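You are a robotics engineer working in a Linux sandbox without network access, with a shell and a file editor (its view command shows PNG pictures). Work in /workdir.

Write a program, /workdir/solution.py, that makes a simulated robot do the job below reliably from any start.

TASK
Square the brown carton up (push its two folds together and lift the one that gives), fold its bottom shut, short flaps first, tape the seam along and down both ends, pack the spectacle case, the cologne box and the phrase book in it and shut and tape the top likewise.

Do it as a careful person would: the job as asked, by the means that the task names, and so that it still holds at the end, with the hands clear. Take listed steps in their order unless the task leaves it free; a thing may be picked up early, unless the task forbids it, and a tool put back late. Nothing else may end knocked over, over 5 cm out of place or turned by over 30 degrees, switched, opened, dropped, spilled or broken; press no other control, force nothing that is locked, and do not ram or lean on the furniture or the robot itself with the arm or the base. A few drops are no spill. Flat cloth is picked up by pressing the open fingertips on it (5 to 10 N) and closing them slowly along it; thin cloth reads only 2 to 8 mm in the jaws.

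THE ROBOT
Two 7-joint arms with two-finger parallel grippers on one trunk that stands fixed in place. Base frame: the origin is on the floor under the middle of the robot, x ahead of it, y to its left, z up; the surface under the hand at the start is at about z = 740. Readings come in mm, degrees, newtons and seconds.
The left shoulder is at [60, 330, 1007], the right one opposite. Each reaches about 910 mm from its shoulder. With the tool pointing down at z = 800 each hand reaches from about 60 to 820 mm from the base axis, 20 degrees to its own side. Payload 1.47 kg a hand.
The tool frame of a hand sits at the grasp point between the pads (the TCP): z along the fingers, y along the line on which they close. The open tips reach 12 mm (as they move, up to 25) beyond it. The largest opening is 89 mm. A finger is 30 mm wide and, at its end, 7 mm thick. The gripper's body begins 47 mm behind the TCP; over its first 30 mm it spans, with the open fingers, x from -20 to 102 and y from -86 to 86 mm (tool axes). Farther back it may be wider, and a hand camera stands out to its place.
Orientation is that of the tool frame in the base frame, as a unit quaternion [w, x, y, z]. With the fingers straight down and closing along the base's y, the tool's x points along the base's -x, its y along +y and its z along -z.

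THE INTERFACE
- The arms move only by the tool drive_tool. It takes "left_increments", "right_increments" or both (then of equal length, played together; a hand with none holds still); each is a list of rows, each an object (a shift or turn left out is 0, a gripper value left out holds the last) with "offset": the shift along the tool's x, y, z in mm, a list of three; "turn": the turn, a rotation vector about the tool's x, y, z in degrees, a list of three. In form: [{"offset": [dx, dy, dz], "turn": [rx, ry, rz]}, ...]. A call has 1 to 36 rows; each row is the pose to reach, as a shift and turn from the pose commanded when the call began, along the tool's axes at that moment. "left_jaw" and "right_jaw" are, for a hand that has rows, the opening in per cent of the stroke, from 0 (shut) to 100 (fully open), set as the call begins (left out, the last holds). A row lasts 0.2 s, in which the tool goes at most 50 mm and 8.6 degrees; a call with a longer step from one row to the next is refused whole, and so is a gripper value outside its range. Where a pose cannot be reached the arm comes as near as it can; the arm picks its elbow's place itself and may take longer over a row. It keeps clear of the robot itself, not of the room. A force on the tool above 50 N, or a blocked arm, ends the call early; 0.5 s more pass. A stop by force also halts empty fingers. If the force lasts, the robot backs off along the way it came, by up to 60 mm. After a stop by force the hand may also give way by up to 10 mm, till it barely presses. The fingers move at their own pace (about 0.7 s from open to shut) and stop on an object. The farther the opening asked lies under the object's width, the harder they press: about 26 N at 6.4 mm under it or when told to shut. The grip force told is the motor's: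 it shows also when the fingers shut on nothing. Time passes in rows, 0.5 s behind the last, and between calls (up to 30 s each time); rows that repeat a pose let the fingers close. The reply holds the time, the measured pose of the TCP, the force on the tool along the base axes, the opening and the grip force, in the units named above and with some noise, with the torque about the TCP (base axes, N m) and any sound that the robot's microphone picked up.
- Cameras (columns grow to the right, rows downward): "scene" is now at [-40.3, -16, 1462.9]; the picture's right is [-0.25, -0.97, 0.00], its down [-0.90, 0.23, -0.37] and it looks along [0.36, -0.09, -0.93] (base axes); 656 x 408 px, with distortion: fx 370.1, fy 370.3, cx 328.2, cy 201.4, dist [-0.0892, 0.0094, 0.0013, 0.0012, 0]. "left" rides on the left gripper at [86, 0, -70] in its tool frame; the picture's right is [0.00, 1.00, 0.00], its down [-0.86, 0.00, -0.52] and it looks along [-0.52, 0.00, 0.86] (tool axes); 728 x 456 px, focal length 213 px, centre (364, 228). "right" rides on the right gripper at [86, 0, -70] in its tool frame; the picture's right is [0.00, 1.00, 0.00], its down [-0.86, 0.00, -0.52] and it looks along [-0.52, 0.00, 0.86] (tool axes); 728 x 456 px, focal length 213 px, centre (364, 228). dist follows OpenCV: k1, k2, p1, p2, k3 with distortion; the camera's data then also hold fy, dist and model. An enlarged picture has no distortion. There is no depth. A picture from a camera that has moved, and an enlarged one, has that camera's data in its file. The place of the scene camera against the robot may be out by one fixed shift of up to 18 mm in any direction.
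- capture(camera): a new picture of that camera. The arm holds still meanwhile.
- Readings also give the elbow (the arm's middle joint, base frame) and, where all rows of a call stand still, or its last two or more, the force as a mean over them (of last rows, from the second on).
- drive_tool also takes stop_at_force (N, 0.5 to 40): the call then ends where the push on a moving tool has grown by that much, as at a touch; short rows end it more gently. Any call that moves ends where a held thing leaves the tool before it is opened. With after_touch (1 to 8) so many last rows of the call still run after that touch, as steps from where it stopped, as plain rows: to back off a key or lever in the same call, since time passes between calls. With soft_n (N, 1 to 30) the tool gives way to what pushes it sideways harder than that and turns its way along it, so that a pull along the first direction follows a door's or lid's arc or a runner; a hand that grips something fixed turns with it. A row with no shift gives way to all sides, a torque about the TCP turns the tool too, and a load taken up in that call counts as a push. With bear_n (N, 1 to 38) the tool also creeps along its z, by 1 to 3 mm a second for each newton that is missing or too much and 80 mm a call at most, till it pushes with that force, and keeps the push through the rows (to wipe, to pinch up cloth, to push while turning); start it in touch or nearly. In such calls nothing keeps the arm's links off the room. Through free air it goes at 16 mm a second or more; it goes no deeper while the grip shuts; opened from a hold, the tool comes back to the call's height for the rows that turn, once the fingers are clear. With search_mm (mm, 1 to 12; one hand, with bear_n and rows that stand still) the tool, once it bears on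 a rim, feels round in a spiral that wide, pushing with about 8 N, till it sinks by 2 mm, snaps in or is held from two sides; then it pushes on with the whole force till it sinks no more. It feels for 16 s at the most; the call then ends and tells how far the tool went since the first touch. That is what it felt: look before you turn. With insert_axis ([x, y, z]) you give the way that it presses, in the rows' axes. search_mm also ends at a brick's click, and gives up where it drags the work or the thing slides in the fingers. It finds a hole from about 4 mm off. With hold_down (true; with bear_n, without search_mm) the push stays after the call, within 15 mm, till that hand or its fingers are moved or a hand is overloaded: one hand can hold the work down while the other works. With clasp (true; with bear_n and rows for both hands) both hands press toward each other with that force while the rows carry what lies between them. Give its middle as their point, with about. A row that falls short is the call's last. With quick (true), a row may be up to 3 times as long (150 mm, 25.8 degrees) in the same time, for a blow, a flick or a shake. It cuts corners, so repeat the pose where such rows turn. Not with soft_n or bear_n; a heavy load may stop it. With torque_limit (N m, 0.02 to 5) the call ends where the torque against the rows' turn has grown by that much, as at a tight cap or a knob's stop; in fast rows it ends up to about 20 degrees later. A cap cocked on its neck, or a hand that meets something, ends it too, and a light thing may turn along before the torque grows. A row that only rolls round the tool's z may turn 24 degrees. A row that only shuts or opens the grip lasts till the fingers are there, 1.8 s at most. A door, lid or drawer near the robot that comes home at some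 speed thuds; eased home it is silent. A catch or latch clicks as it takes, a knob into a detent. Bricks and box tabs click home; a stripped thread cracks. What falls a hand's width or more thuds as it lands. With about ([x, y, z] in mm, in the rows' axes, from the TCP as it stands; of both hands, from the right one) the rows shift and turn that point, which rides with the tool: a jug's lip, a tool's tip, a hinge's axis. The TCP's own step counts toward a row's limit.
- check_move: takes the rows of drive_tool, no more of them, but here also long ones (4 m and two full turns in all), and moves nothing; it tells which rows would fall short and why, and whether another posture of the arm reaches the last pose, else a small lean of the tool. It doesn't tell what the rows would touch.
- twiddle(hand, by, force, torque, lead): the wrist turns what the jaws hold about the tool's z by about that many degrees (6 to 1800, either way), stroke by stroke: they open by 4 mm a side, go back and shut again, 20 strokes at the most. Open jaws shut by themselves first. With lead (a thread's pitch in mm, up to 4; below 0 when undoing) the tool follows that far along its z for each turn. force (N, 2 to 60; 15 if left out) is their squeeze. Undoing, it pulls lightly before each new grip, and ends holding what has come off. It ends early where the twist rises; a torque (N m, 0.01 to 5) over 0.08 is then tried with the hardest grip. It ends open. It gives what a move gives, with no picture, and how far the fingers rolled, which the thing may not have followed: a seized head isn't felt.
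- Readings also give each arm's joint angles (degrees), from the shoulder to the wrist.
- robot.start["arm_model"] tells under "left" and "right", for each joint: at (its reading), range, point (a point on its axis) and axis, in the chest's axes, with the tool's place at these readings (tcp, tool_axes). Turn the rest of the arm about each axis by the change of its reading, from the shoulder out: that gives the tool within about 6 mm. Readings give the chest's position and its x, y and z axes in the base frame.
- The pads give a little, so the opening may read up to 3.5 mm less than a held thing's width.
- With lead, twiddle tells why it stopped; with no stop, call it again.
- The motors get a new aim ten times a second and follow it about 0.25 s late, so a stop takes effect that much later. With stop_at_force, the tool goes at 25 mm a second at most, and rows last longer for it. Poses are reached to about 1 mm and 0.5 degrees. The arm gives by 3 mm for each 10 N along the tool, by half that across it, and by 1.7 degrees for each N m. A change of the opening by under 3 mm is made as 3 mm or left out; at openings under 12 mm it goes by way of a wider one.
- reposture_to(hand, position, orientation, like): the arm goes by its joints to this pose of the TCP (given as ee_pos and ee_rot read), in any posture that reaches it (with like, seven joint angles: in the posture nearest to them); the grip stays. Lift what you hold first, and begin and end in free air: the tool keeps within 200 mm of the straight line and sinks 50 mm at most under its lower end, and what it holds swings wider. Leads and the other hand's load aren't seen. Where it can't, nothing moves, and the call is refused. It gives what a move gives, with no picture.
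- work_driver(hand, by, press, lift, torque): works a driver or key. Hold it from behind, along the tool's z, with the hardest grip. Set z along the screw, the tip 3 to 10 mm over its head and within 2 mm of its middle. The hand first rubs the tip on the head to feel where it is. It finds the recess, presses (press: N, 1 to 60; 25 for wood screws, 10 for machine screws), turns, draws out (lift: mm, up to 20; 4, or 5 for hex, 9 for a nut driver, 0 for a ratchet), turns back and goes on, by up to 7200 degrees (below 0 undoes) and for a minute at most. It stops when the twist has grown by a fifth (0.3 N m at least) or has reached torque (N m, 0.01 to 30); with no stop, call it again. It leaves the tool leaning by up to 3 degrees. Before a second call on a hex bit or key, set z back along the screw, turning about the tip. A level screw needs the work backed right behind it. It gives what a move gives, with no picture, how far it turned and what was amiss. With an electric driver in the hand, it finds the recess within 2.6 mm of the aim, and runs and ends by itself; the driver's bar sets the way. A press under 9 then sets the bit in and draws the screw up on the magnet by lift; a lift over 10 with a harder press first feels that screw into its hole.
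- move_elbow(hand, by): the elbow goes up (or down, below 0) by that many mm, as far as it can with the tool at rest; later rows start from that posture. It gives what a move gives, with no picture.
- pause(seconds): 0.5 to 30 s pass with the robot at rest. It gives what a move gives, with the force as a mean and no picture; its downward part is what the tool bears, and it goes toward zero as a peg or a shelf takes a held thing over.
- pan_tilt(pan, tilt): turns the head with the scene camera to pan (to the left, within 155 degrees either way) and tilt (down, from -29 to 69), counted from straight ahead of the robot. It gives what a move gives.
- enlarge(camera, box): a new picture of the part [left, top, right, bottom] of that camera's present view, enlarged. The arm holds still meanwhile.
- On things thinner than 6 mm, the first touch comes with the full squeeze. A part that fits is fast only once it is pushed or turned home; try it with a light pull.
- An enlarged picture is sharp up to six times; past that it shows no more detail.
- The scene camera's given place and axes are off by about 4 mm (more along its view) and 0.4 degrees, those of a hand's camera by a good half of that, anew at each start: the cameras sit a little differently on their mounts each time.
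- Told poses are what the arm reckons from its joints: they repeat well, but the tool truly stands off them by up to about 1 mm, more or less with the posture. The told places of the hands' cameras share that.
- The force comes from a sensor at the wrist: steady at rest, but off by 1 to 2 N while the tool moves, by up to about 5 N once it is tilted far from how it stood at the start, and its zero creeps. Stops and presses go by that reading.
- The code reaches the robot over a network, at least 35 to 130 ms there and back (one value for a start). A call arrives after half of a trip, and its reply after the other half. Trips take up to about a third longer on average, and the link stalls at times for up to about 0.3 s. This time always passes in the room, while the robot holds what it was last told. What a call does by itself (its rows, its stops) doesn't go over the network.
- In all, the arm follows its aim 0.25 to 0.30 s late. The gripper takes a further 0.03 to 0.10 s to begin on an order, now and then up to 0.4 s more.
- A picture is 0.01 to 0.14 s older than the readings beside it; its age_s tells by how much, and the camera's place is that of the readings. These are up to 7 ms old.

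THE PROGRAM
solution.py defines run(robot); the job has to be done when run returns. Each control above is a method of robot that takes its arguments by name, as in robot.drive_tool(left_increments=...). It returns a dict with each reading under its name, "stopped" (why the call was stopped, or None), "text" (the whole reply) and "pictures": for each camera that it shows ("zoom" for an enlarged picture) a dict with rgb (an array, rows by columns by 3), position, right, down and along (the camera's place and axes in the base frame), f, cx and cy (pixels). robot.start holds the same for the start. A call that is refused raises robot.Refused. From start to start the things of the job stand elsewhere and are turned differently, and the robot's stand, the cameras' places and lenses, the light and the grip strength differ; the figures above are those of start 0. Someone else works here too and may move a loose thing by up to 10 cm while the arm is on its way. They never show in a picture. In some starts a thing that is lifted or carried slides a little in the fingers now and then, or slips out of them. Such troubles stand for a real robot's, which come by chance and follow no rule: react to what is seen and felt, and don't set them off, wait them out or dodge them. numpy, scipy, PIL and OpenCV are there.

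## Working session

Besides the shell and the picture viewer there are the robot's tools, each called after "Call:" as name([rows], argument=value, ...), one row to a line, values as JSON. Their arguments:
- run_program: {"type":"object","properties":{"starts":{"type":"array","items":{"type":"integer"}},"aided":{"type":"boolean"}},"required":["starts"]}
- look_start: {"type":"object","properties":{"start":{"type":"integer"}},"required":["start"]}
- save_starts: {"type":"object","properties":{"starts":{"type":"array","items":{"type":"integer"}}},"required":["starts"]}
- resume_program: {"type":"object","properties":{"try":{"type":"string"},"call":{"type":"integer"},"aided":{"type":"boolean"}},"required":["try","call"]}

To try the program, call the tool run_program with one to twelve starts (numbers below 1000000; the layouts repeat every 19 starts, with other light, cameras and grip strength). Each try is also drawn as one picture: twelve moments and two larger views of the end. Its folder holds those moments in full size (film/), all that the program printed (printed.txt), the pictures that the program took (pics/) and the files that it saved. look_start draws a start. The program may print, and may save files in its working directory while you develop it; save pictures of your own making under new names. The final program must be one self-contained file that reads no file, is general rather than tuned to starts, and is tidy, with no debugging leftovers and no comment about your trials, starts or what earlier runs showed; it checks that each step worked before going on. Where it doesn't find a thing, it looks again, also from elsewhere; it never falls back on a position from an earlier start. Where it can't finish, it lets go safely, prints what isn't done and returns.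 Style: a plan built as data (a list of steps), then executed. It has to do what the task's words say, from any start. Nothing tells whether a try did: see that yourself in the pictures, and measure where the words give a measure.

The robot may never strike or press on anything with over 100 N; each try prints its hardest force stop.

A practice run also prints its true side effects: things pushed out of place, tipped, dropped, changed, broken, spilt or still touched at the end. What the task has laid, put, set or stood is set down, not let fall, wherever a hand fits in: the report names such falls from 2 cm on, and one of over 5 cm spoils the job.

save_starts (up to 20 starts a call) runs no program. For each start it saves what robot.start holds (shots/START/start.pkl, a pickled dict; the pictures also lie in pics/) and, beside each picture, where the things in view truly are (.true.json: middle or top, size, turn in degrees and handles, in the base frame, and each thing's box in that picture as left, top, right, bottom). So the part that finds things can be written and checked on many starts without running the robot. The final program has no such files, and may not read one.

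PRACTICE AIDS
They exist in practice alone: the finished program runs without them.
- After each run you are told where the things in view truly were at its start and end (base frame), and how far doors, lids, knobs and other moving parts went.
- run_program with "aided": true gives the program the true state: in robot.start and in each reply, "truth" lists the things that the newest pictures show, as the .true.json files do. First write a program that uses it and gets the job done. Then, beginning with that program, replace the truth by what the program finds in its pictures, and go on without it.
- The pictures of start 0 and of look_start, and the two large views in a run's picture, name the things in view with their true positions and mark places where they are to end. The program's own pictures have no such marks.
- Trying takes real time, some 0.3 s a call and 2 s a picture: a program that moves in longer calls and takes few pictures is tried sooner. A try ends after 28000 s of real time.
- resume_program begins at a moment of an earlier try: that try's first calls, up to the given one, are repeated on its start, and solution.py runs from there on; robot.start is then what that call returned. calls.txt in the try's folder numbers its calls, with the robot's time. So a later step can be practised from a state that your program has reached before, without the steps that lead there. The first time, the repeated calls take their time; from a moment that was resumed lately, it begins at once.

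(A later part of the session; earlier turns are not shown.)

Call:
run_program(starts=[114,115,116,117,118,119,120,121,122,123,124,125], aided=true)

```text
start 114: the program ran to its end; ended at 1038 s after 553 calls; force stops 0; side effects: none; picture: runs/067_start114/film.png
truly, at the start (base frame, mm): brown carton middle [457.0, -149.0, 742.0], turned -78.0 degrees; spectacle case middle [381.0, 153.0, 757.0], turned 11.0 degrees; brown carton inside top [416.0, -157.0, 813.0], turned -78.0 degrees; cologne box middle [289.0, 32.0, 758.0], turned 62.0 degrees; phrase book middle [539.0, 101.0, 753.0], turned 25.0 degrees; brown carton back bottom flap middle [403.0, -303.0, 751.0], turned to 0.0 degrees (shut 90.0, open 0.0); brown carton back wall middle [486.0, -286.0, 751.0], turned to 178.0 degrees (shut 90.0, open 0.0); brown carton left top flap middle [528.0, -98.0, 748.0], turned to 0.0 degrees (shut 90.0, open 0.0); brown carton left wall middle [450.0, -115.0, 748.0], turned to 2.0 degrees (shut 90.0, open 0.0); brown carton front bottom flap middle [375.0, -166.0, 742.0], turned to 0.0 degrees (shut 90.0, open 0.0); brown carton left bottom flap middle [372.0, -131.0, 748.0], turned to 0.0 degrees (shut 90.0, open 0.0); brown carton front top flap middle [539.0, -132.0, 742.0], turned to 0.0 degrees (shut 90.0, open 0.0); brown carton back top flap middle [568.0, -269.0, 751.0], turned to 0.0 degrees (shut 90.0, open 0.0); grey paperback book middle [730.0, 370.0, 1055.0], turned -84.0 degrees; front half of the grey paperback book middle [730.0, 370.0, 1064.0], turned to -0.0 degrees (shut 0.0, open 180.0); red tape gun middle [462.0, -555.0, 769.0], turned -14.0 degrees
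truly, at the end (base frame, mm): brown carton middle [458.0, -206.0, 790.0], turned -87.0 degrees; brown carton right top flap middle [388.0, -283.0, 834.0], turned to 90.0 degrees (shut 90.0, open 0.0); brown carton right wall middle [391.0, -319.0, 790.0], turned to 87.3 degrees (shut 90.0, open 0.0); red tape gun middle [465.0, -551.0, 769.0], turned -14.0 degrees
truly, parts that move: brown carton back bottom flap turns from 90 (shut) to 0 (open) degrees: 0 at the start, 0 to 90.6 on the way, 90.1 at the end; brown carton back wall turns from 90 (shut) to 0 (open) degrees: 178 at the start, 53.3 to 178 on the way, 92.7 at the end; brown carton left top flap turns from 90 (shut) to 0 (open) degrees: 0 at the start, 0 to 102.6 on the way, 90 at the end; brown carton left wall turns from 90 (shut) to 0 (open) degrees: 2 at the start, 2 to 126.7 on the way, 87.3 at the end; brown carton front bottom flap turns from 90 (shut) to 0 (open) degrees: 0 at the start, 0 to 90.4 on the way, 90.1 at the end; brown carton left bottom flap turns from 90 (shut) to 0 (open) degrees: 0 at the start, 0 to 162.1 on the way, 89.8 at the end; brown carton front top flap turns from 90 (shut) to 0 (open) degrees: 0 at the start, -87.9 to 90.3 on the way, 90.3 at the end; brown carton back top flap turns from 90 (shut) to 0 (open) degrees: 0 at the start, -85.9 to 90.3 on the way, 90.3 at the end

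start 115: the program ran to its end; ended at 1058 s after 563 calls; force stops 0; side effects: none; picture: runs/067_start115/film.png
truly, at the start (base frame, mm): brown carton middle [390.0, -40.0, 742.0], turned -90.0 degrees; spectacle case middle [370.0, 235.0, 757.0], turned -2.0 degrees; brown carton inside top [348.0, -40.0, 813.0], turned -90.0 degrees; cologne box middle [584.0, 142.0, 758.0], turned -100.0 degrees; phrase book middle [579.0, 252.0, 753.0], turned -113.0 degrees; brown carton left wall middle [390.0, -5.0, 748.0], turned to 2.0 degrees (shut 90.0, open 0.0); brown carton back wall middle [390.0, -180.0, 751.0], turned to 178.0 degrees (shut 90.0, open 0.0); brown carton left bottom flap middle [310.0, -5.0, 748.0], turned to 0.0 degrees (shut 90.0, open 0.0); brown carton front bottom flap middle [306.0, -40.0, 742.0], turned to 0.0 degrees (shut 90.0, open 0.0); brown carton back bottom flap middle [306.0, -180.0, 751.0], turned to 0.0 degrees (shut 90.0, open 0.0); brown carton left top flap middle [470.0, -5.0, 748.0], turned to 0.0 degrees (shut 90.0, open 0.0); brown carton front top flap middle [474.0, -40.0, 742.0], turned to 0.0 degrees (shut 90.0, open 0.0); brown carton back top flap middle [474.0, -180.0, 751.0], turned to 0.0 degrees (shut 90.0, open 0.0); grey paperback book middle [730.0, 470.0, 1055.0], turned -84.0 degrees; front half of the grey paperback book middle [730.0, 470.0, 1064.0], turned to -0.0 degrees (shut 0.0, open 180.0); carton leaflet middle [759.0, -110.0, 873.0], turned -90.0 degrees
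truly, at the end (base frame, mm): brown carton middle [468.0, -197.0, 790.0], turned -87.0 degrees; brown carton right top flap middle [399.0, -275.0, 834.0], turned to 90.0 degrees (shut 90.0, open 0.0); brown carton right wall middle [402.0, -311.0, 790.0], turned to 87.3 degrees (shut 90.0, open 0.0)
truly, parts that move: brown carton left wall turns from 90 (shut) to 0 (open) degrees: 2 at the start, 2 to 126.9 on the way, 87.3 at the end; brown carton back wall turns from 90 (shut) to 0 (open) degrees: 178 at the start, 53.1 to 178 on the way, 92.7 at the end; brown carton left bottom flap turns from 90 (shut) to 0 (open) degrees: 0 at the start, 0 to 160.7 on the way, 89.8 at the end; brown carton front bottom flap turns from 90 (shut) to 0 (open) degrees: 0 at the start, 0 to 90.4 on the way, 90.1 at the end; brown carton back bottom flap turns from 90 (shut) to 0 (open) degrees: 0 at the start, 0 to 90.6 on the way, 90.1 at the end; brown carton left top flap turns from 90 (shut) to 0 (open) degrees: 0 at the start, 0 to 102.6 on the way, 90 at the end; brown carton front top flap turns from 90 (shut) to 0 (open) degrees: 0 at the start, -87.3 to 90.3 on the way, 90.3 at the end; brown carton back top flap turns from 90 (shut) to 0 (open) degrees: 0 at the start, -86.8 to 90.3 on the way, 90.3 at the end

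start 116: the program ran to its end; ended at 1064 s after 571 calls; force stops 0; side effects: none; picture: runs/067_start116/film.png
truly, at the start (base frame, mm): brown carton middle [458.0, -249.0, 742.0], turned -92.0 degrees; spectacle case middle [412.0, 34.0, 757.0], turned -180.0 degrees; brown carton inside top [416.0, -247.0, 813.0], turned -92.0 degrees; cologne box middle [402.0, -61.0, 758.0], turned -86.0 degrees; phrase book middle [602.0, 9.0, 753.0], turned 153.0 degrees; brown carton back wall middle [452.0, -388.0, 751.0], turned to 178.0 degrees (shut 90.0, open 0.0); brown carton back top flap middle [536.0, -392.0, 751.0], turned to 0.0 degrees (shut 90.0, open 0.0); brown carton back bottom flap middle [368.0, -385.0, 751.0], turned to 0.0 degrees (shut 90.0, open 0.0); brown carton front top flap middle [541.0, -252.0, 742.0], turned to 0.0 degrees (shut 90.0, open 0.0); brown carton front bottom flap middle [374.0, -245.0, 742.0], turned to 0.0 degrees (shut 90.0, open 0.0); brown carton left wall middle [459.0, -213.0, 748.0], turned to 2.0 degrees (shut 90.0, open 0.0); brown carton left top flap middle [539.0, -217.0, 748.0], turned to 0.0 degrees (shut 90.0, open 0.0); brown carton left bottom flap middle [379.0, -210.0, 748.0], turned to 0.0 degrees (shut 90.0, open 0.0); red tape gun middle [587.0, -620.0, 769.0], turned -5.0 degrees; carton leaflet middle [799.0, -283.0, 873.0], turned -84.0 degrees; cover of the grey paperback book middle [780.0, 270.0, 1069.0], turned to -0.0 degrees (shut 0.0, open 180.0)
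truly, at the end (base frame, mm): brown carton middle [464.0, -246.0, 790.0], turned -87.0 degrees; brown carton right top flap middle [395.0, -324.0, 834.0], turned to 90.0 degrees (shut 90.0, open 0.0); brown carton right wall middle [398.0, -359.0, 790.0], turned to 87.3 degrees (shut 90.0, open 0.0); brown carton back top flap middle [357.0, -258.0, 838.0], turned to 90.3 degrees (shut 90.0, open 0.0)
truly, parts that move: brown carton back wall turns from 90 (shut) to 0 (open) degrees: 178 at the start, 53.1 to 178 on the way, 92.7 at the end; brown carton back top flap turns from 90 (shut) to 0 (open) degrees: 0 at the start, -86 to 90.3 on the way, 90.3 at the end; brown carton back bottom flap turns from 90 (shut) to 0 (open) degrees: 0 at the start, 0 to 90.4 on the way, 90.1 at the end; brown carton front top flap turns from 90 (shut) to 0 (open) degrees: 0 at the start, -86.2 to 90.3 on the way, 90.3 at the end; brown carton front bottom flap turns from 90 (shut) to 0 (open) degrees: 0 at the start, 0 to 90.5 on the way, 90.1 at the end; brown carton left wall turns from 90 (shut) to 0 (open) degrees: 2 at the start, 2 to 126.9 on the way, 87.3 at the end; brown carton left top flap turns from 90 (shut) to 0 (open) degrees: 0 at the start, 0 to 102.7 on the way, 90 at the end; brown carton left bottom flap turns from 90 (shut) to 0 (open) degrees: 0 at the start, 0 to 163 on the way, 89.8 at the end

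start 117: the program ran to its end; ended at 1029 s after 532 calls; force stops 0; side effects: none; picture: runs/067_start117/film.png
truly, at the start (base frame, mm): brown carton middle [379.0, -158.0, 742.0], turned -102.0 degrees; spectacle case middle [364.0, 185.0, 757.0], turned -34.0 degrees; brown carton inside top [337.0, -150.0, 813.0], turned -102.0 degrees; cologne box middle [506.0, 60.0, 758.0], turned -98.0 degrees; phrase book middle [618.0, 166.0, 753.0], turned 23.0 degrees; brown carton left wall middle [386.0, -124.0, 748.0], turned to 2.0 degrees (shut 90.0, open 0.0); brown carton left top flap middle [464.0, -140.0, 748.0], turned to 0.0 degrees (shut 90.0, open 0.0); brown carton back wall middle [351.0, -295.0, 751.0], turned to 178.0 degrees (shut 90.0, open 0.0); brown carton back top flap middle [433.0, -312.0, 751.0], turned to 0.0 degrees (shut 90.0, open 0.0); brown carton left bottom flap middle [307.0, -108.0, 748.0], turned to 0.0 degrees (shut 90.0, open 0.0); brown carton front top flap middle [461.0, -175.0, 742.0], turned to 0.0 degrees (shut 90.0, open 0.0); brown carton back bottom flap middle [269.0, -279.0, 751.0], turned to 0.0 degrees (shut 90.0, open 0.0); brown carton front bottom flap middle [296.0, -142.0, 742.0], turned to 0.0 degrees (shut 90.0, open 0.0); carton leaflet middle [765.0, -123.0, 873.0], turned -85.0 degrees; red tape gun middle [445.0, -539.0, 769.0], turned 15.0 degrees
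truly, at the end (base frame, mm): brown carton middle [461.0, -208.0, 790.0], turned -87.0 degrees; brown carton right top flap middle [391.0, -286.0, 834.0], turned to 90.0 degrees (shut 90.0, open 0.0); red tape gun middle [446.0, -542.0, 769.0], turned 15.0 degrees; brown carton right wall middle [394.0, -321.0, 790.0], turned to 87.3 degrees (shut 90.0, open 0.0)
truly, parts that move: brown carton left wall turns from 90 (shut) to 0 (open) degrees: 2 at the start, 2 to 126.9 on the way, 87.3 at the end; brown carton left top flap turns from 90 (shut) to 0 (open) degrees: 0 at the start, 0 to 102.6 on the way, 90 at the end; brown carton back wall turns from 90 (shut) to 0 (open) degrees: 178 at the start, 53.1 to 178 on the way, 92.7 at the end; brown carton back top flap turns from 90 (shut) to 0 (open) degrees: 0 at the start, -85.2 to 90.3 on the way, 90.3 at the end; brown carton left bottom flap turns from 90 (shut) to 0 (open) degrees: 0 at the start, 0 to 162.9 on the way, 89.8 at the end; brown carton front top flap turns from 90 (shut) to 0 (open) degrees: 0 at the start, -86.9 to 90.3 on the way, 90.3 at the end; brown carton back bottom flap turns from 90 (shut) to 0 (open) degrees: 0 at the start, -1.4 to 90.5 on the way, 90.1 at the end; brown carton front bottom flap turns from 90 (shut) to 0 (open) degrees: 0 at the start, -1.2 to 90.5 on the way, 90.1 at the end

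start 118: the program ran to its end; ended at 882 s after 570 calls; force stops 0; side effects: none; picture: runs/067_start118/film.png
truly, at the start (base frame, mm): brown carton middle [440.0, -253.0, 742.0], turned -77.0 degrees; spectacle case middle [382.0, 56.0, 757.0], turned 19.0 degrees; brown carton inside top [399.0, -262.0, 813.0], turned -77.0 degrees; cologne box middle [426.0, -73.0, 758.0], turned 81.0 degrees; phrase book middle [561.0, -3.0, 753.0], turned 91.0 degrees; brown carton back wall middle [472.0, -389.0, 751.0], turned to 178.0 degrees (shut 90.0, open 0.0); red tape gun middle [481.0, -596.0, 769.0], turned 34.0 degrees; brown carton back top flap middle [554.0, -369.0, 751.0], turned to 0.0 degrees (shut 90.0, open 0.0); brown carton back bottom flap middle [391.0, -408.0, 751.0], turned to 0.0 degrees (shut 90.0, open 0.0); brown carton front top flap middle [521.0, -233.0, 742.0], turned to 0.0 degrees (shut 90.0, open 0.0); brown carton front bottom flap middle [358.0, -272.0, 742.0], turned to 0.0 degrees (shut 90.0, open 0.0); brown carton left wall middle [431.0, -218.0, 748.0], turned to 2.0 degrees (shut 90.0, open 0.0); carton leaflet middle [775.0, -338.0, 873.0], turned -89.0 degrees; brown carton left top flap middle [509.0, -200.0, 748.0], turned to 0.0 degrees (shut 90.0, open 0.0); brown carton left bottom flap middle [354.0, -237.0, 748.0], turned to 0.0 degrees (shut 90.0, open 0.0); grey paperback book middle [730.0, 270.0, 1055.0], turned -84.0 degrees
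truly, at the end (base frame, mm): brown carton middle [289.0, -284.0, 859.0], turned -92.0 degrees; spectacle case middle [382.0, 56.0, 757.0], turned 19.0 degrees; brown carton inside top [361.0, -287.0, 901.0], turned -92.0 degrees; cologne box middle [491.0, -102.0, 758.0], turned 80.0 degrees; phrase book middle [561.0, -3.0, 753.0], turned 91.0 degrees; brown carton right bottom flap middle [360.0, -361.0, 899.0], turned to 96.6 degrees (shut 90.0, open 0.0); brown carton right wall middle [357.0, -397.0, 859.0], turned to 87.2 degrees (shut 90.0, open 0.0); brown carton front bottom flap middle [317.0, -285.0, 929.0], turned to 52.2 degrees (shut 90.0, open 0.0); brown carton back bottom flap middle [404.0, -295.0, 928.0], turned to 53.3 degrees (shut 90.0, open 0.0); brown carton right top flap middle [357.0, -397.0, 779.0], turned to 0.0 degrees (shut 90.0, open 0.0); brown carton left bottom flap middle [361.0, -219.0, 901.0], turned to 94.4 degrees (shut 90.0, open 0.0); brown carton back wall middle [432.0, -296.0, 859.0], turned to 92.8 degrees (shut 90.0, open 0.0); brown carton front top flap middle [289.0, -284.0, 775.0], turned to -0.1 degrees (shut 90.0, open 0.0)
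truly, parts that move: brown carton back wall turns from 90 (shut) to 0 (open) degrees: 178 at the start, 52.9 to 178 on the way, 92.8 at the end; brown carton back top flap turns from 90 (shut) to 0 (open) degrees: 0 at the start, 0 to 1.7 on the way, 1.4 at the end; brown carton back bottom flap turns from 90 (shut) to 0 (open) degrees: 0 at the start, 0 to 90.5 on the way, 53.3 at the end; brown carton front top flap turns from 90 (shut) to 0 (open) degrees: 0 at the start, -0.4 to 0.6 on the way, -0.1 at the end; brown carton front bottom flap turns from 90 (shut) to 0 (open) degrees: 0 at the start, 0 to 88.8 on the way, 52.2 at the end; brown carton left wall turns from 90 (shut) to 0 (open) degrees: 2 at the start, 2 to 127.1 on the way, 87.2 at the end; brown carton left top flap turns from 90 (shut) to 0 (open) degrees: 0 at the start, 0 to 0 on the way, 0 at the end; brown carton left bottom flap turns from 90 (shut) to 0 (open) degrees: 0 at the start, 0 to 162.3 on the way, 94.4 at the end

start 119: the program ran to its end; ended at 1165 s after 606 calls; force stops 0; side effects: none; picture: runs/067_start119/film.png
truly, at the start (base frame, mm): brown carton middle [478.0, -163.0, 742.0], turned -102.0 degrees; spectacle case middle [456.0, 157.0, 757.0], turned 7.0 degrees; brown carton inside top [436.0, -154.0, 813.0], turned -102.0 degrees; cologne box middle [421.0, 33.0, 758.0], turned 18.0 degrees; phrase book middle [576.0, 36.0, 753.0], turned -139.0 degrees; brown carton back wall middle [448.0, -300.0, 751.0], turned to 178.0 degrees (shut 90.0, open 0.0); brown carton back top flap middle [530.0, -318.0, 751.0], turned to 0.0 degrees (shut 90.0, open 0.0); brown carton back bottom flap middle [366.0, -282.0, 751.0], turned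 to 0.0 degrees (shut 90.0, open 0.0); brown carton front top flap middle [560.0, -181.0, 742.0], turned to 0.0 degrees (shut 90.0, open 0.0); brown carton left wall middle [485.0, -129.0, 748.0], turned to 2.0 degrees (shut 90.0, open 0.0); brown carton left top flap middle [563.0, -146.0, 748.0], turned to 0.0 degrees (shut 90.0, open 0.0); brown carton front bottom flap middle [396.0, -145.0, 742.0], turned to 0.0 degrees (shut 90.0, open 0.0); brown carton left bottom flap middle [407.0, -112.0, 748.0], turned to 0.0 degrees (shut 90.0, open 0.0); carton leaflet middle [760.0, -98.0, 873.0], turned -91.0 degrees; red tape gun middle [398.0, -566.0, 769.0], turned 10.0 degrees; grey paperback book middle [730.0, 370.0, 1055.0], turned -84.0 degrees
truly, at the end (base frame, mm): brown carton middle [462.0, -206.0, 790.0], turned -87.0 degrees; red tape gun middle [397.0, -564.0, 769.0], turned 11.0 degrees; brown carton right top flap middle [393.0, -284.0, 834.0], turned to 90.0 degrees (shut 90.0, open 0.0); brown carton right wall middle [396.0, -319.0, 790.0], turned to 87.3 degrees (shut 90.0, open 0.0)
truly, parts that move: brown carton back wall turns from 90 (shut) to 0 (open) degrees: 178 at the start, 53.4 to 178 on the way, 92.7 at the end; brown carton back top flap turns from 90 (shut) to 0 (open) degrees: 0 at the start, -86.9 to 90.3 on the way, 90.3 at the end; brown carton back bottom flap turns from 90 (shut) to 0 (open) degrees: 0 at the start, -1 to 90.5 on the way, 90.1 at the end; brown carton front top flap turns from 90 (shut) to 0 (open) degrees: 0 at the start, -86.5 to 90.3 on the way, 90.3 at the end; brown carton left wall turns from 90 (shut) to 0 (open) degrees: 2 at the start, 2 to 126.6 on the way, 87.3 at the end; brown carton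 left top flap turns from 90 (shut) to 0 (open) degrees: 0 at the start, -0.2 to 102.7 on the way, 90 at the end; brown carton front bottom flap turns from 90 (shut) to 0 (open) degrees: 0 at the start, -0.5 to 90.5 on the way, 90.1 at the end; brown carton left bottom flap turns from 90 (shut) to 0 (open) degrees: 0 at the start, 0 to 162.9 on the way, 89.8 at the end

start 120: the program ran to its end; ended at 1050 s after 537 calls; force stops 0; side effects: none; picture: runs/067_start120/film.png
truly, at the start (base frame, mm): brown carton middle [523.0, -201.0, 742.0], turned -89.0 degrees; spectacle case middle [407.0, 57.0, 757.0], turned 166.0 degrees; brown carton inside top [481.0, -201.0, 813.0], turned -89.0 degrees; cologne box middle [552.0, 103.0, 758.0], turned 152.0 degrees; phrase book middle [676.0, -10.0, 753.0], turned 25.0 degrees; brown carton back bottom flap middle [441.0, -342.0, 751.0], turned to 0.0 degrees (shut 90.0, open 0.0); brown carton front bottom flap middle [440.0, -202.0, 742.0], turned to 0.0 degrees (shut 90.0, open 0.0); brown carton left bottom flap middle [443.0, -167.0, 748.0], turned to 0.0 degrees (shut 90.0, open 0.0); brown carton back wall middle [525.0, -341.0, 751.0], turned to 178.0 degrees (shut 90.0, open 0.0); brown carton left wall middle [523.0, -166.0, 748.0], turned to 2.0 degrees (shut 90.0, open 0.0); brown carton back top flap middle [609.0, -340.0, 751.0], turned to 0.0 degrees (shut 90.0, open 0.0); brown carton front top flap middle [607.0, -200.0, 742.0], turned to 0.0 degrees (shut 90.0, open 0.0); brown carton left top flap middle [603.0, -165.0, 748.0], turned to 0.0 degrees (shut 90.0, open 0.0)
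truly, at the end (base frame, mm): brown carton middle [475.0, -207.0, 790.0], turned -87.0 degrees; brown carton right top flap middle [405.0, -285.0, 834.0], turned to 90.0 degrees (shut 90.0, open 0.0); brown carton right wall middle [409.0, -320.0, 790.0], turned to 87.3 degrees (shut 90.0, open 0.0)
truly, parts that move: brown carton back bottom flap turns from 90 (shut) to 0 (open) degrees: 0 at the start, 0 to 90.5 on the way, 90.1 at the end; brown carton front bottom flap turns from 90 (shut) to 0 (open) degrees: 0 at the start, 0 to 90.6 on the way, 90.1 at the end; brown carton left bottom flap turns from 90 (shut) to 0 (open) degrees: 0 at the start, 0 to 164 on the way, 89.8 at the end; brown carton back wall turns from 90 (shut) to 0 (open) degrees: 178 at the start, 53.1 to 178 on the way, 92.7 at the end; brown carton left wall turns from 90 (shut) to 0 (open) degrees: 2 at the start, 2 to 126.9 on the way, 87.3 at the end; brown carton back top flap turns from 90 (shut) to 0 (open) degrees: 0 at the start, -85.7 to 90.3 on the way, 90.3 at the end; brown carton front top flap turns from 90 (shut) to 0 (open) degrees: 0 at the start, -86.9 to 90.3 on the way, 90.3 at the end; brown carton left top flap turns from 90 (shut) to 0 (open) degrees: 0 at the start, 0 to 102.7 on the way, 90 at the end

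start 121: the program ran to its end; ended at 1027 s after 542 calls; force stops 0; side effects: none; picture: runs/067_start121/film.png
truly, at the start (base frame, mm): brown carton middle [408.0, -192.0, 742.0], turned -62.0 degrees; spectacle case middle [301.0, 98.0, 757.0], turned -162.0 degrees; brown carton inside top [371.0, -212.0, 813.0], turned -62.0 degrees; cologne box middle [316.0, -11.0, 758.0], turned -103.0 degrees; phrase book middle [562.0, 38.0, 753.0], turned 49.0 degrees; brown carton back bottom flap middle [400.0, -355.0, 751.0], turned to 0.0 degrees (shut 90.0, open 0.0); brown carton back wall middle [474.0, -315.0, 751.0], turned to 178.0 degrees (shut 90.0, open 0.0); brown carton back top flap middle [548.0, -276.0, 751.0], turned to 0.0 degrees (shut 90.0, open 0.0); brown carton left top flap middle [462.0, -123.0, 748.0], turned to 0.0 degrees (shut 90.0, open 0.0); brown carton front bottom flap middle [334.0, -231.0, 742.0], turned to 0.0 degrees (shut 90.0, open 0.0); brown carton left bottom flap middle [321.0, -198.0, 748.0], turned to 0.0 degrees (shut 90.0, open 0.0); brown carton left wall middle [392.0, -161.0, 748.0], turned to 2.0 degrees (shut 90.0, open 0.0); brown carton front top flap middle [482.0, -152.0, 742.0], turned to 0.0 degrees (shut 90.0, open 0.0); grey paperback book middle [730.0, 320.0, 1055.0], turned -84.0 degrees; front half of the grey paperback book middle [730.0, 320.0, 1064.0], turned to -0.0 degrees (shut 0.0, open 180.0); cover of the grey paperback book middle [730.0, 320.0, 1069.0], turned to -0.0 degrees (shut 0.0, open 180.0)
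truly, at the end (base frame, mm): brown carton middle [466.0, -225.0, 790.0], turned -89.0 degrees; brown carton right top flap middle [394.0, -301.0, 834.0], turned to 90.0 degrees (shut 90.0, open 0.0); brown carton right wall middle [397.0, -337.0, 790.0], turned to 87.3 degrees (shut 90.0, open 0.0); brown carton back top flap middle [358.0, -234.0, 838.0], turned to 90.3 degrees (shut 90.0, open 0.0)
truly, parts that move: brown carton back bottom flap turns from 90 (shut) to 0 (open) degrees: 0 at the start, 0 to 90.5 on the way, 90.1 at the end; brown carton back wall turns from 90 (shut) to 0 (open) degrees: 178 at the start, 52.7 to 178 on the way, 92.7 at the end; brown carton back top flap turns from 90 (shut) to 0 (open) degrees: 0 at the start, -86 to 90.3 on the way, 90.3 at the end; brown carton left top flap turns from 90 (shut) to 0 (open) degrees: 0 at the start, 0 to 102.7 on the way, 90 at the end; brown carton front bottom flap turns from 90 (shut) to 0 (open) degrees: 0 at the start, 0 to 90.5 on the way, 90.1 at the end; brown carton left bottom flap turns from 90 (shut) to 0 (open) degrees: 0 at the start, 0 to 162.5 on the way, 89.8 at the end; brown carton left wall turns from 90 (shut) to 0 (open) degrees: 2 at the start, 2 to 127.3 on the way, 87.3 at the end; brown carton front top flap turns from 90 (shut) to 0 (open) degrees: 0 at the start, -86.3 to 90.3 on the way, 90.3 at the end

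start 122: the program ran to its end; ended at 1038 s after 554 calls; force stops 0; side effects: none; picture: runs/067_start122/film.png
truly, at the start (base frame, mm): brown carton middle [383.0, -134.0, 742.0], turned -81.0 degrees; spectacle case middle [286.0, 146.0, 757.0], turned -161.0 degrees; brown carton inside top [341.0, -140.0, 813.0], turned -81.0 degrees; cologne box middle [453.0, 92.0, 758.0], turned -124.0 degrees; phrase book middle [572.0, 122.0, 753.0], turned -6.0 degrees; brown carton back wall middle [404.0, -272.0, 751.0], turned to 178.0 degrees (shut 90.0, open 0.0); brown carton left top flap middle [456.0, -87.0, 748.0], turned to 0.0 degrees (shut 90.0, open 0.0); brown carton back top flap middle [487.0, -259.0, 751.0], turned to 0.0 degrees (shut 90.0, open 0.0); brown carton back bottom flap middle [321.0, -285.0, 751.0], turned to 0.0 degrees (shut 90.0, open 0.0); brown carton left wall middle [377.0, -99.0, 748.0], turned to 2.0 degrees (shut 90.0, open 0.0); brown carton front top flap middle [465.0, -121.0, 742.0], turned to 0.0 degrees (shut 90.0, open 0.0); brown carton front bottom flap middle [300.0, -146.0, 742.0], turned to 0.0 degrees (shut 90.0, open 0.0); brown carton left bottom flap middle [298.0, -111.0, 748.0], turned to 0.0 degrees (shut 90.0, open 0.0); red tape gun middle [390.0, -501.0, 769.0], turned 18.0 degrees; grey paperback book middle [730.0, 370.0, 1055.0], turned -84.0 degrees; carton leaflet middle [732.0, -258.0, 873.0], turned -98.0 degrees
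truly, at the end (base frame, mm): brown carton middle [463.0, -207.0, 790.0], turned -87.0 degrees; red tape gun middle [391.0, -503.0, 769.0], turned 18.0 degrees; brown carton right top flap middle [394.0, -285.0, 834.0], turned to 90.0 degrees (shut 90.0, open 0.0); brown carton right wall middle [397.0, -321.0, 790.0], turned to 87.3 degrees (shut 90.0, open 0.0)
truly, parts that move: brown carton back wall turns from 90 (shut) to 0 (open) degrees: 178 at the start, 53.1 to 178 on the way, 92.7 at the end; brown carton left top flap turns from 90 (shut) to 0 (open) degrees: 0 at the start, 0 to 102.7 on the way, 90 at the end; brown carton back top flap turns from 90 (shut) to 0 (open) degrees: 0 at the start, -86.4 to 90.3 on the way, 90.3 at the end; brown carton back bottom flap turns from 90 (shut) to 0 (open) degrees: 0 at the start, 0 to 90.5 on the way, 90.1 at the end; brown carton left wall turns from 90 (shut) to 0 (open) degrees: 2 at the start, 2 to 126.9 on the way, 87.3 at the end; brown carton front top flap turns from 90 (shut) to 0 (open) degrees: 0 at the start, -87 to 90.3 on the way, 90.3 at the end; brown carton front bottom flap turns from 90 (shut) to 0 (open) degrees: 0 at the start, 0 to 90.5 on the way, 90.1 at the end; brown carton left bottom flap turns from 90 (shut) to 0 (open) degrees: 0 at the start, 0 to 162.6 on the way, 89.8 at the end

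start 123: the program ran to its end; ended at 965 s after 529 calls; force stops 0; side effects: none; picture: runs/067_start123/film.png
truly, at the start (base frame, mm): brown carton middle [408.0, -159.0, 742.0], turned -74.0 degrees; spectacle case middle [601.0, 173.0, 757.0], turned -174.0 degrees; brown carton inside top [367.0, -171.0, 813.0], turned -74.0 degrees; cologne box middle [392.0, 52.0, 758.0], turned -174.0 degrees; phrase book middle [548.0, 58.0, 753.0], turned -12.0 degrees; brown carton back wall middle [447.0, -293.0, 751.0], turned to 178.0 degrees (shut 90.0, open 0.0); brown carton back bottom flap middle [367.0, -317.0, 751.0], turned to 0.0 degrees (shut 90.0, open 0.0); brown carton back top flap middle [528.0, -269.0, 751.0], turned to 0.0 degrees (shut 90.0, open 0.0); brown carton front bottom flap middle [327.0, -182.0, 742.0], turned to 0.0 degrees (shut 90.0, open 0.0); brown carton left wall middle [398.0, -125.0, 748.0], turned to 2.0 degrees (shut 90.0, open 0.0); brown carton left bottom flap middle [321.0, -148.0, 748.0], turned to 0.0 degrees (shut 90.0, open 0.0); brown carton front top flap middle [488.0, -135.0, 742.0], turned to 0.0 degrees (shut 90.0, open 0.0); brown carton left top flap middle [475.0, -102.0, 748.0], turned to 0.0 degrees (shut 90.0, open 0.0); red tape gun middle [541.0, -501.0, 769.0], turned 9.0 degrees
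truly, at the end (base frame, mm): brown carton middle [471.0, -207.0, 790.0], turned -87.0 degrees; brown carton right top flap middle [401.0, -285.0, 834.0], turned to 90.0 degrees (shut 90.0, open 0.0); brown carton right wall middle [404.0, -321.0, 790.0], turned to 87.3 degrees (shut 90.0, open 0.0)
truly, parts that move: brown carton back wall turns from 90 (shut) to 0 (open) degrees: 178 at the start, 52.6 to 178 on the way, 92.7 at the end; brown carton back bottom flap turns from 90 (shut) to 0 (open) degrees: 0 at the start, 0 to 90.5 on the way, 90.1 at the end; brown carton back top flap turns from 90 (shut) to 0 (open) degrees: 0 at the start, -86.6 to 90.3 on the way, 90.3 at the end; brown carton front bottom flap turns from 90 (shut) to 0 (open) degrees: 0 at the start, 0 to 90.5 on the way, 90 at the end; brown carton left wall turns from 90 (shut) to 0 (open) degrees: 2 at the start, 2 to 127.4 on the way, 87.3 at the end; brown carton left bottom flap turns from 90 (shut) to 0 (open) degrees: 0 at the start, 0 to 162.6 on the way, 89.8 at the end; brown carton front top flap turns from 90 (shut) to 0 (open) degrees: 0 at the start, -86.5 to 90.3 on the way, 90.3 at the end; brown carton left top flap turns from 90 (shut) to 0 (open) degrees: 0 at the start, 0 to 102.7 on the way, 90 at the end

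start 124: the program ran to its end; ended at 1151 s after 623 calls; force stops 0; side effects: none; picture: runs/067_start124/film.png
truly, at the start (base frame, mm): brown carton middle [456.0, -91.0, 742.0], turned -77.0 degrees; spectacle case middle [367.0, 142.0, 757.0], turned 104.0 degrees; brown carton inside top [415.0, -100.0, 813.0], turned -77.0 degrees; cologne box middle [497.0, 94.0, 758.0], turned 105.0 degrees; phrase book middle [633.0, 129.0, 753.0], turned 164.0 degrees; brown carton back top flap middle [569.0, -210.0, 751.0], turned to 0.0 degrees (shut 90.0, open 0.0); brown carton back wall middle [487.0, -228.0, 751.0], turned to 178.0 degrees (shut 90.0, open 0.0); brown carton back bottom flap middle [405.0, -246.0, 751.0], turned to 0.0 degrees (shut 90.0, open 0.0); brown carton front top flap middle [538.0, -73.0, 742.0], turned to 0.0 degrees (shut 90.0, open 0.0); brown carton left top flap middle [527.0, -40.0, 748.0], turned to 0.0 degrees (shut 90.0, open 0.0); brown carton left wall middle [449.0, -57.0, 748.0], turned to 2.0 degrees (shut 90.0, open 0.0); brown carton front bottom flap middle [374.0, -110.0, 742.0], turned to 0.0 degrees (shut 90.0, open 0.0); carton leaflet middle [788.0, -73.0, 873.0], turned -91.0 degrees; brown carton left bottom flap middle [371.0, -74.0, 748.0], turned to 0.0 degrees (shut 90.0, open 0.0); red tape gun middle [523.0, -539.0, 769.0], turned -14.0 degrees
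truly, at the end (base frame, mm): brown carton middle [458.0, -204.0, 790.0], turned -88.0 degrees; brown carton right top flap middle [388.0, -281.0, 834.0], turned to 90.0 degrees (shut 90.0, open 0.0); brown carton right wall middle [391.0, -317.0, 790.0], turned to 87.3 degrees (shut 90.0, open 0.0)
truly, parts that move: brown carton back top flap turns from 90 (shut) to 0 (open) degrees: 0 at the start, -85.6 to 90.3 on the way, 90.3 at the end; brown carton back wall turns from 90 (shut) to 0 (open) degrees: 178 at the start, 52.8 to 178 on the way, 92.7 at the end; brown carton back bottom flap turns from 90 (shut) to 0 (open) degrees: 0 at the start, 0 to 90.4 on the way, 90.1 at the end; brown carton front top flap turns from 90 (shut) to 0 (open) degrees: 0 at the start, -87.9 to 90.3 on the way, 90.3 at the end; brown carton left top flap turns from 90 (shut) to 0 (open) degrees: 0 at the start, 0 to 102.6 on the way, 90 at the end; brown carton left wall turns from 90 (shut) to 0 (open) degrees: 2 at the start, 2 to 127.2 on the way, 87.3 at the end; brown carton front bottom flap turns from 90 (shut) to 0 (open) degrees: 0 at the start, 0 to 90.5 on the way, 90 at the end; brown carton left bottom flap turns from 90 (shut) to 0 (open) degrees: 0 at the start, 0 to 163.9 on the way, 89.8 at the end

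start 125: the program ran to its end; ended at 1023 s after 552 calls; force stops 0; side effects: none; picture: runs/067_start125/film.png
truly, at the start (base frame, mm): brown carton middle [576.0, -185.0, 742.0], turned -104.0 degrees; spectacle case middle [409.0, 49.0, 757.0], turned 21.0 degrees; brown carton inside top [535.0, -175.0, 813.0], turned -104.0 degrees; cologne box middle [612.0, 78.0, 758.0], turned 24.0 degrees; phrase book middle [738.0, 97.0, 753.0], turned -7.0 degrees; brown carton left bottom flap middle [507.0, -132.0, 748.0], turned to 0.0 degrees (shut 90.0, open 0.0); brown carton back bottom flap middle [462.0, -301.0, 751.0], turned to 0.0 degrees (shut 90.0, open 0.0); brown carton front bottom flap middle [495.0, -165.0, 742.0], turned to 0.0 degrees (shut 90.0, open 0.0); brown carton left wall middle [584.0, -151.0, 748.0], turned to 2.0 degrees (shut 90.0, open 0.0); brown carton back wall middle [543.0, -321.0, 751.0], turned to 178.0 degrees (shut 90.0, open 0.0); brown carton left top flap middle [662.0, -170.0, 748.0], turned to 0.0 degrees (shut 90.0, open 0.0); brown carton back top flap middle [625.0, -341.0, 751.0], turned to 0.0 degrees (shut 90.0, open 0.0); brown carton front top flap middle [658.0, -205.0, 742.0], turned to 0.0 degrees (shut 90.0, open 0.0); front half of the grey paperback book middle [830.0, 320.0, 1064.0], turned to -0.0 degrees (shut 0.0, open 180.0); cover of the grey paperback book middle [830.0, 320.0, 1069.0], turned to -0.0 degrees (shut 0.0, open 180.0)
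truly, at the end (base frame, mm): brown carton middle [469.0, -207.0, 790.0], turned -88.0 degrees; brown carton right top flap middle [399.0, -284.0, 834.0], turned to 90.0 degrees (shut 90.0, open 0.0); brown carton right wall middle [401.0, -320.0, 790.0], turned to 87.3 degrees (shut 90.0, open 0.0)
truly, parts that move: brown carton left bottom flap turns from 90 (shut) to 0 (open) degrees: 0 at the start, 0 to 162.7 on the way, 89.8 at the end; brown carton back bottom flap turns from 90 (shut) to 0 (open) degrees: 0 at the start, 0 to 90.5 on the way, 90.1 at the end; brown carton front bottom flap turns from 90 (shut) to 0 (open) degrees: 0 at the start, 0 to 90.5 on the way, 90.1 at the end; brown carton left wall turns from 90 (shut) to 0 (open) degrees: 2 at the start, 2 to 126.9 on the way, 87.3 at the end; brown carton back wall turns from 90 (shut) to 0 (open) degrees: 178 at the start, 53.1 to 178 on the way, 92.7 at the end; brown carton left top flap turns from 90 (shut) to 0 (open) degrees: 0 at the start, 0 to 102.7 on the way, 90 at the end; brown carton back top flap turns from 90 (shut) to 0 (open) degrees: 0 at the start, -85 to 90.3 on the way, 90.3 at the end; brown carton front top flap turns from 90 (shut) to 0 (open) degrees: 0 at the start, -87.8 to 90.3 on the way, 90.3 at the end
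```

```bash
cd /workdir; dev/m 67 n=8 | cut -c1-140
```

```text
##### 067_start114 step 15 rrr|r|||r|rrrrrrr|r|rr|s rr|r|||r|rrrrrrr|r|rrr|s
 [11] at pack:1520 take:1392 feel_way:408 require:36 call 376
 [11] Could not pack the phrase book: something is in the way.
 [11] see phrase book [s] at [576. 43.9] -61.4 bend 2 misfit 0.02 moved 67 err [-13. -11.1] 2.6
##### 067_start115 step 15 rrr|r|||r|rrrrrrr|r|rr|s rrr|r|||r|rrrrrr|r|rr|s
 [10] see cologne box [l] at [581.2 141.5] -8.9 bend 4 misfit 0.21 moved 1 err [-2.8 -0.5] 1.1
 [10] at pack:1520 take:1399 move:404 play:362 check_load:392 call 349
 [10] Could not pack the cologne box: the cologne box slipped out of the fingers.
 [10] inhand cologne box [0.1 0.2 3.4] -2.9 misfit 0.18 true centre [-16.4 0.3 16.2]
 [13] inhand tape gun [ 3.2 -2. 2.6] -5.5 misfit 0.03 true centre [ 34. -17.2 48.5]
##### 067_start116 step 15 rr|r|||r|rrrrrrr|r|rr|s rrr|r|||r|rrrrrr|r|rr|s
 [9] see spectacle case [l] at [421.8 32.1] 0.2 bend 9 misfit 0.07 moved 9 err [ 9.8 -1.9] 0.2
 [10] pack fault 5.227
 [10] inhand cologne box [-5. -2.1 5.1] -0.6 misfit 1.00 true centre [-17.7 1.2 16.5]
 [11] inhand phrase book [-3.9 -0.7 2.1] 0.8 misfit 1.00 true centre [-18.3 0.2 16. ]
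##### 067_start117 step 15 rrr|r|||r|rrrrrrr|r|rrr|s rr|r|||r|rrrrrrr|r|rrr|s
 [11] inhand phrase book [-14.2 -1.8 11.7] -4.0 misfit 1.00 true centre [-21.4 -0.1 15.3]
##### 067_start118 step 4
 [0] see tape gun [s] at [217.6 76.8] -173.8 bend 20 misfit 0.37 moved 385
 [1] at square_up:1196 feel_way:1106 feel_way:408 require:36 call 73
 [1] Could not square the carton up: something is in the way.
 [1] see cologne box [s] at [ 500.1 -112. ] -9.8 bend 0 misfit 0.02 moved 74 err [ 9.1 -10. ] 0.2
 [1] close call 0.03 vs 0.32 see flat [lr] at [ 4
 [1] see tube [lr] at [ 424.1 -310.8] 6.1 bend -26 misfit 0.32 moved 32 err [ 2.6 19.2] 2.1
 [4] 235 >> left hand would fall short: row 22 (row 22: the arm would meet the other arm; short by 10.0 mm and 0.0 degrees; another pos
 [4] 237 >> left hand would fall short: row 22 (row 22: the arm would meet the other arm; short by 10.0 mm and 0.0 degrees; another pos
 ... 46 more
##### 067_start119 step 15 rr|r|||r|rrrrrrr|r|rrr|s rr|r|||r|rrrrrrr|r|rrr|s
 [0] see tape gun [s] at [324.9 477.1] -126.8 bend -0 misfit 0.18 moved 718 err [ 51.8 1126.3] 43.2
 [0] see tape gun [s] at [315.7 479.5] -127.9 bend -0 misfit 0.13 moved 722 err [ 44.2 1126.3] 42.1
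 [0] see tape gun [s] at [288.4 202.3] 176.9 bend -0 misfit 0.31 moved 462 err [ 29. 710.5] -13.1
 [0] see tape gun [s] at [279.1 203.8] 176.4 bend 16 misfit 0.33 moved 466 err [ 19.2 710.8] -13.6
 [0] see tape gun [l] at [ 540.5 -600.4] 10.3 bend -0 misfit 0.07 moved 381 err [ -5.7 -10.3] 0.3
 [10] inhand cologne box [-5.1 -0.8 1.2] 0.1 misfit 0.20 true centre [-15. -0.4 16.7]
 [11] 398 >> heard: thud
 [11] at pack:1521 move:404 play:362 check_load:392 call 398
 ... 6 more
##### 067_start120 step 15 rrr|r|||r|rrrrrrr|r|rr|s rr|r|||r|rrrrrrr|r|rrr|s
 [10] seated at 7.308977
##### 067_start121 step 15 rr|r|||r|rrrrrrr|r|rrr|s rrr|r|||r|rrrrrrr|r|rr|s
 [9] inhand spectacle case [-8.6 -2.2 11.7] -3.9 misfit 0.04 true centre [11.9 0.2 26.7]
 [9] inhand spectacle case [-8.8 -2.1 12.2] -2.0 misfit 0.03 true centre [11.9 -0.1 26.5]
##### 067_start122 step 15 rrr|r|||r|rrrrrr|r|rrr|s rr|r|||r|rrrrrr|r|rrr|s
 [4] inhand tape gun [ 3.3 1.9 -0.3] -5.3 misfit 0.03 true centre [ 34.2 -16.2 48.2]
 [11] inhand phrase book [59.8 -1.6 -2.4] 0.7 misfit 0.07 true centre [36.4 -1.6 16.2]
 [11] at pack:1520 take:1397 call 379
 [11] Could not pack the phrase book: the phrase book is not well in the fingers.
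 [11] see phrase book [s] at [575.4 74.9] 88.8 bend 2 misfit 0.02 moved 44 err [ 7.4 10.9] 0.8
##### 067_start123 step 15 rrr|r|||r|rrrrrrr|r|rrr|s rr|r|||r|rrrrrrr|r|rr|s
 [4] lift 1
 [9] inhand spectacle case [-8.1 -0.5 11.6] -1.4 misfit 0.03 true centre [13.8 0. 26.3]
 [13] lift 1
##### 067_start124 step 15 rrr|r|||r|rrrrrrr|r|rrr|s rr|r|||r|rrrrrrr|r|rrr|s
 [0] see flat [s] at [ 501.1 -155.7] 12.1 bend 3 misfit 0.02 moved 90 err [30.5 3.7] -0.9
 [0] see spectacle case [s] at [396.4 150.5] -75.4 bend -6 misfit 0.03 moved 384 err [29.4 8.5] 0.6
 [0] see cologne box [s] at [534.2 105. ] 14.3 bend 0 misfit 0.02 moved 345 err [37.2 11. ] -0.7
 [0] see phrase book [s] at [668.1 140. ] 74.3 bend 1 misfit 0.02 moved 430 err [35.1 11. ] 0.3
 [4] inhand tape gun [ 9. -3.6 -4.1] -6.1 misfit 0.03 true centre [ 39.2 -17.1 48.2]
 [7] see on its side [lr] at [ 376.6 -256.3] -2.8 bend 12 misfit 0.05 moved 3 err [-4.9 -2.8] -3.8
 [10] see cologne box [r] at [494.5 97.5] 14.7 bend -0 misfit 0.09 moved 40 err [-2.5 3.5] -0.3
 [11] see phrase book [l] at [633.6 130.2] 74.4 bend 0 misfit 0.03 moved 36 err [0.6 1.2] 0.4
 ... 11 more
##### 067_start125 step 15 rr|r|||r|rrrrrrr|r|rr|s rr|r|||r|rrrrrrr|r|rr|s
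 [11] pack fault 27.89
```

```bash
cd /workdir && awk '/^== 0/,/^== 5/' runs/067_start118/log.txt | grep -v "spectacle\|phrase" | cut -c1-230 | awk 'NR<=88'; dev/m 67 s=124 n=30 | tail -12 | cut -c1-170
```

```text
== 0 find the things call 0 t 0
   2 l q [-53 -38   1 123   1  95 -52] fault 0.13
   6 r q [-67 -39   9 123   5  95 -58] fault 0.17
   see flat [s] at [ 460.  -333.1] 13.1 bend 0 misfit 0.02 moved 104 err [  4.1 -12. ] 0.1
   see tape gun [s] at [ 632.4 -581.8] 31.0 bend 1 misfit 0.04 moved 396
   see cologne box [s] at [432.3 -81.9] -8.1 bend 4 misfit 0.02 moved 149 err [ 6.3 -8.9] 0.9
   see tape gun [s] at [ 632.8 -584.1] 30.0 bend 1 misfit 0.05 moved 398
   see tape gun [s] at [ 630.6 -576.3] 33.9 bend -0 misfit 0.03 moved 391
   see tape gun [s] at [217.6  76.8] -173.8 bend 20 misfit 0.37 moved 385
   18 l q [ 42  -7   3 107 -24  60  55] fault 0.16
   see tape gun [l] at [ 625.3 -549.8] 34.9 bend 6 misfit 0.10 moved 365
   23 r q [-36 -30  10 128  21  56 -34] fault 0.07
   see tape gun [r] at [ 626.5 -555.5] 34.8 bend -0 misfit 0.03 moved 370 err [0.7 1. ] 0.8
   28 l q [-15 -42 -20 122 -13  97 -33] fault 0.14
   32 r q [-43 -38  -4 123  -2  95 -47] fault 0.06
   peek  wall ? ? B ? ? ? 0 T ? ? ? ?
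   room [ 202.   116.3  679.  -175. ]
== 1 square the carton up call 38 t 38
   39 l q [ 38 -10  -2 108  17  63 -46] fault 0.10
   40 r q [ -38    7   12   81   18  106 -126] fault 0.13
   see flat [lr] at [ 457.2 -320.1] 13.3 bend 6 misfit 0.02 moved 13
   see flat [lr] at [ 423.1 -329.6] 3.4 bend 11 misfit 0.02 moved 13
   64 l q [ 54   3 -11  85   0  90 136] fault 0.19
   65 r q [-35  -9   6 100   1  89  57] fault 0.13
   see flat [lr] at [ 420.7 -329.3] 4.1 bend -12 misfit 0.04 moved 2 err [-1.3  0.5] 0.1
   at ['square_up:1196', 'feel_way:1106', 'feel_way:408', 'require:36'] call 73
Could not square the carton up: something is in the way.
   75 l q [-32 -39 -11 122  -7  95 -41] fault 0.18
   79 r q [-42 -38  -4 123  -3  95 -46] fault 0.09
   see flat [s] at [ 425.2 -342.6] 3.3 bend 0 misfit 0.02 moved 14 err [  4.2 -12.8] -0.7
   see tape gun [s] at [ 631.2 -571.3] 37.4 bend 1 misfit 0.03 moved 22
   see cologne box [s] at [ 500.1 -112. ] -9.8 bend 0 misfit 0.02 moved 74 err [  9.1 -10. ] 0.2
   85 l q [ 30 -13   2 113  29  63 116] fault 0.17
   86 r q [-39  11  -4  78  23 113  47] fault 0.12
   see flat [lr] at [ 419.9 -329.5] 4.1 bend -0 misfit 0.03 moved 14 err [-2.   0.3] 0.1
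   see tube [lr] at [ 424.1 -310.8] 6.1 bend -26 misfit 0.32 moved 32 err [ 2.6 19.2] 2.1
   93 l q [ 30 -10   3 107  21  67 -57] fault 0.11
   94 r q [ -34   -4    1   95   20  103 -124] fault 0.12
   see flat [lr] at [ 422.9 -329.2] 3.6 bend 0 misfit 0.02 moved 14
   see flat [lr] at [ 395.3 -339.5] 0.3 bend 0 misfit 0.02 moved 5
   120 l q [ 36   1   9  88   0  90 135] like [ 53   1  -8  88   0  90 135] fault 0.18
   121 r q [-30 -14  -1 105   0  89  58] fault 0.13
   see flat [lr] at [ 392.7 -339.3] 0.7 bend -0 misfit 0.04 moved 3 err [-1.1  0.7] 0.7
   143 l q [ 27 -16   6 116  30  64 114] fault 0.04
   144 r q [-38  -4  -4  96  23 108  50] fault 0.06
   see flat [lr] at [ 395.5 -271.1] -84.2 bend -4 misfit 0.26 moved 17 err [71.2  7.9] -85.2
   see tube [lr] at [ 391.5 -288.8] 1.1 bend 3 misfit 0.04 moved 1 err [-2.5  0.2] 0.1
   peek  wall 75 75 B 0 0 0 0 T 0 0 0 0 [394, -272, 742] -89 0
== 2 stand it bottom up call 150 t 263
   152 l q [ 30 -38  20 148  42  12 -90] fault 0.19
   153 r q [  26  -64  -53  134    4   67 -125] like [  43  -86  -54  133  -20   71 -102] fault 0.36
   see tube [lr] at [ 392.2 -289.8] -0.1 bend 3 misfit 0.02 moved 1 err [-1.8 -0.8] -1.1
   173 l q [ -7 -27  34 118  45  73 105] fault 0.15
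   174 r q [-19 -10 -23 102  20 108  51] fault 0.22
   see tube [lr] at [ 340.3 -299.9] -20.2 bend 7 misfit 0.24 moved 22 err [-21.2 -10.9] -20.2
   see upended [lr] at [ 359.8 -289.3] 0.1 bend 7 misfit 0.05 moved 1 err [-1.7 -0.3] 0.1
   peek  wall 89 89 B 0 0 0 0 T 0 0 0 ? [289, -288, 859] -90 90
== 3 fold the bottom shut call 180 t 322
   182 l q [ 33 -14   8 109  15  74 128] fault 0.08
   183 r q [-19 -22 -10 111  11  98  62] fault 0.04
   see upended [lr] at [ 359.  -289.2] 0.1 bend 0 misfit 0.06 moved 1 err [-2.5 -0.2] 0.1
   206 l q [ 32 -21   3 120  29  63 117] fault 0.02
   207 r q [-21 -10 -21 102  20 108  50] fault 0.02
   see upended [lr] at [ 358.9 -290.1] -1.6 bend -0 misfit 0.21 moved 1 err [-1.6 -0.1] 0.4
   see bottom folded [lr] at [ 359.8 -289.7] -1.8 bend 2 misfit 0.05 moved 1 err [-0.7  0.3] 0.2
   peek  wall 87 87 B 94 96 52 53 T 0 0 ? 1 [289, -284, 859] -92 90
== 4 tape the bottom call 213 t 394
   215 l q [-42 -38  -5 123  -3  95 -47] fault 0.17
   219 r q [ -43    6  -17   92   46   89 -102] fault 0.66
   see tape gun [r] at [ 627.5 -554.4] 37.4 bend 0 misfit 0.02 moved 17 err [0.6 1.7] 0.4
   see tape gun [r] at [ 627.6 -554.5] 37.7 bend 1 misfit 0.02 moved 0 err [0.9 0.7] 0.7
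   inhand tape gun [ 2.3  0.8 -3.3] 0.5 misfit 0.03 true centre [ 36.9 -16.5  40.6]
   233 r q [-29 -24   4 100   2 105 -23] fault 0.15
   234 l q [ 43 -55  19 159   3  17  14] fault 0.24
   235 >> left hand would fall short: row 22 (row 22: the arm would meet the other arm; short by 10.0 mm and 0.0 degrees; another posture of the arm reaches the last pose)
   236 l q [ 43 -55  19 159   3  17  14] fault 0.09
   237 >> left hand would fall short: row 22 (row 22: the arm would meet the other arm; short by 10.0 mm and 0.0 degrees; another posture of the arm reaches the last pose)
   238 l q [ 72 -52  -8 155 -50  28  53] fault 0.09
   239 >> left hand would fall short: row 22 (row 22: the arm would meet the other arm; short by 10.0 mm and 0.0 degrees; another posture of the arm reaches the last pose)
   240 l q [ 55 -53   5 158 -27  19  36] fault 0.17
   241 >> left hand would fall short: row 22 (row 22: the arm would meet the other arm; short by 10.0 mm and 0.0 degrees; another posture of the arm reaches the last pose)
   242 l q [ 45 -55  17 159   0  17  17] fault 0.12
   243 >> left hand would fall short: row 22 (row 22: the arm would meet the other arm; short by 10.0 mm and 0.0 degrees; another posture of the arm reaches the last pose)
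   at ['lay_strip:1440', 'enter:1042', 'begin:512'] call 243
Could not tape the bottom: the left arm has no posture for it.
   244 r q [-58   5  -1  81  44  97 -93] fault 0.63
   inhand tape gun [ 2.7  0.3 -3.1] -2.0 misfit 0.03 true centre [ 35.5 -16.6  42. ]
seated at -0.3935682886783525
 [11] see phrase book [l] at [633.6 130.2] 74.4 bend 0 misfit 0.03 moved 36 err [0.6 1.2] 0.4
 [11] at pack:1520 take:1399 move:404 play:362 check_load:392 call 393
 [11] Could not pack the phrase book: the phrase book slipped out of the fingers.
 [11] see tape gun [s] at [ 686.7 -623.7] -13.0 bend 0 misfit 0.02 moved 40
 [11] see phrase book [s] at [668.6 136.4] 75.2 bend -0 misfit 0.02 moved 37 err [35.6 11.4] 2.2
 [11] see phrase book [l] at [633.5 126. ] 72.8 bend -0 misfit 0.03 moved 37 err [0.5 1. ] -0.2
 [11] 418 >> heard: thud
 [11] at pack:1521 move:404 play:362 check_load:392 call 418
 [11] Could not pack the phrase book: the phrase book slipped out of the fingers.
 [11] see phrase book [s] at [542.8 -33.4] 162.1 bend -0 misfit 0.02 moved 182 err [30.8 6.6] 3.1
 [11] pack fault 3.017
 [13] see tape gun [r] at [ 651.9 -612.8] -12.5 bend 6 misfit 0.03 moved 36 err [-1.4 2.9] 0.5
```

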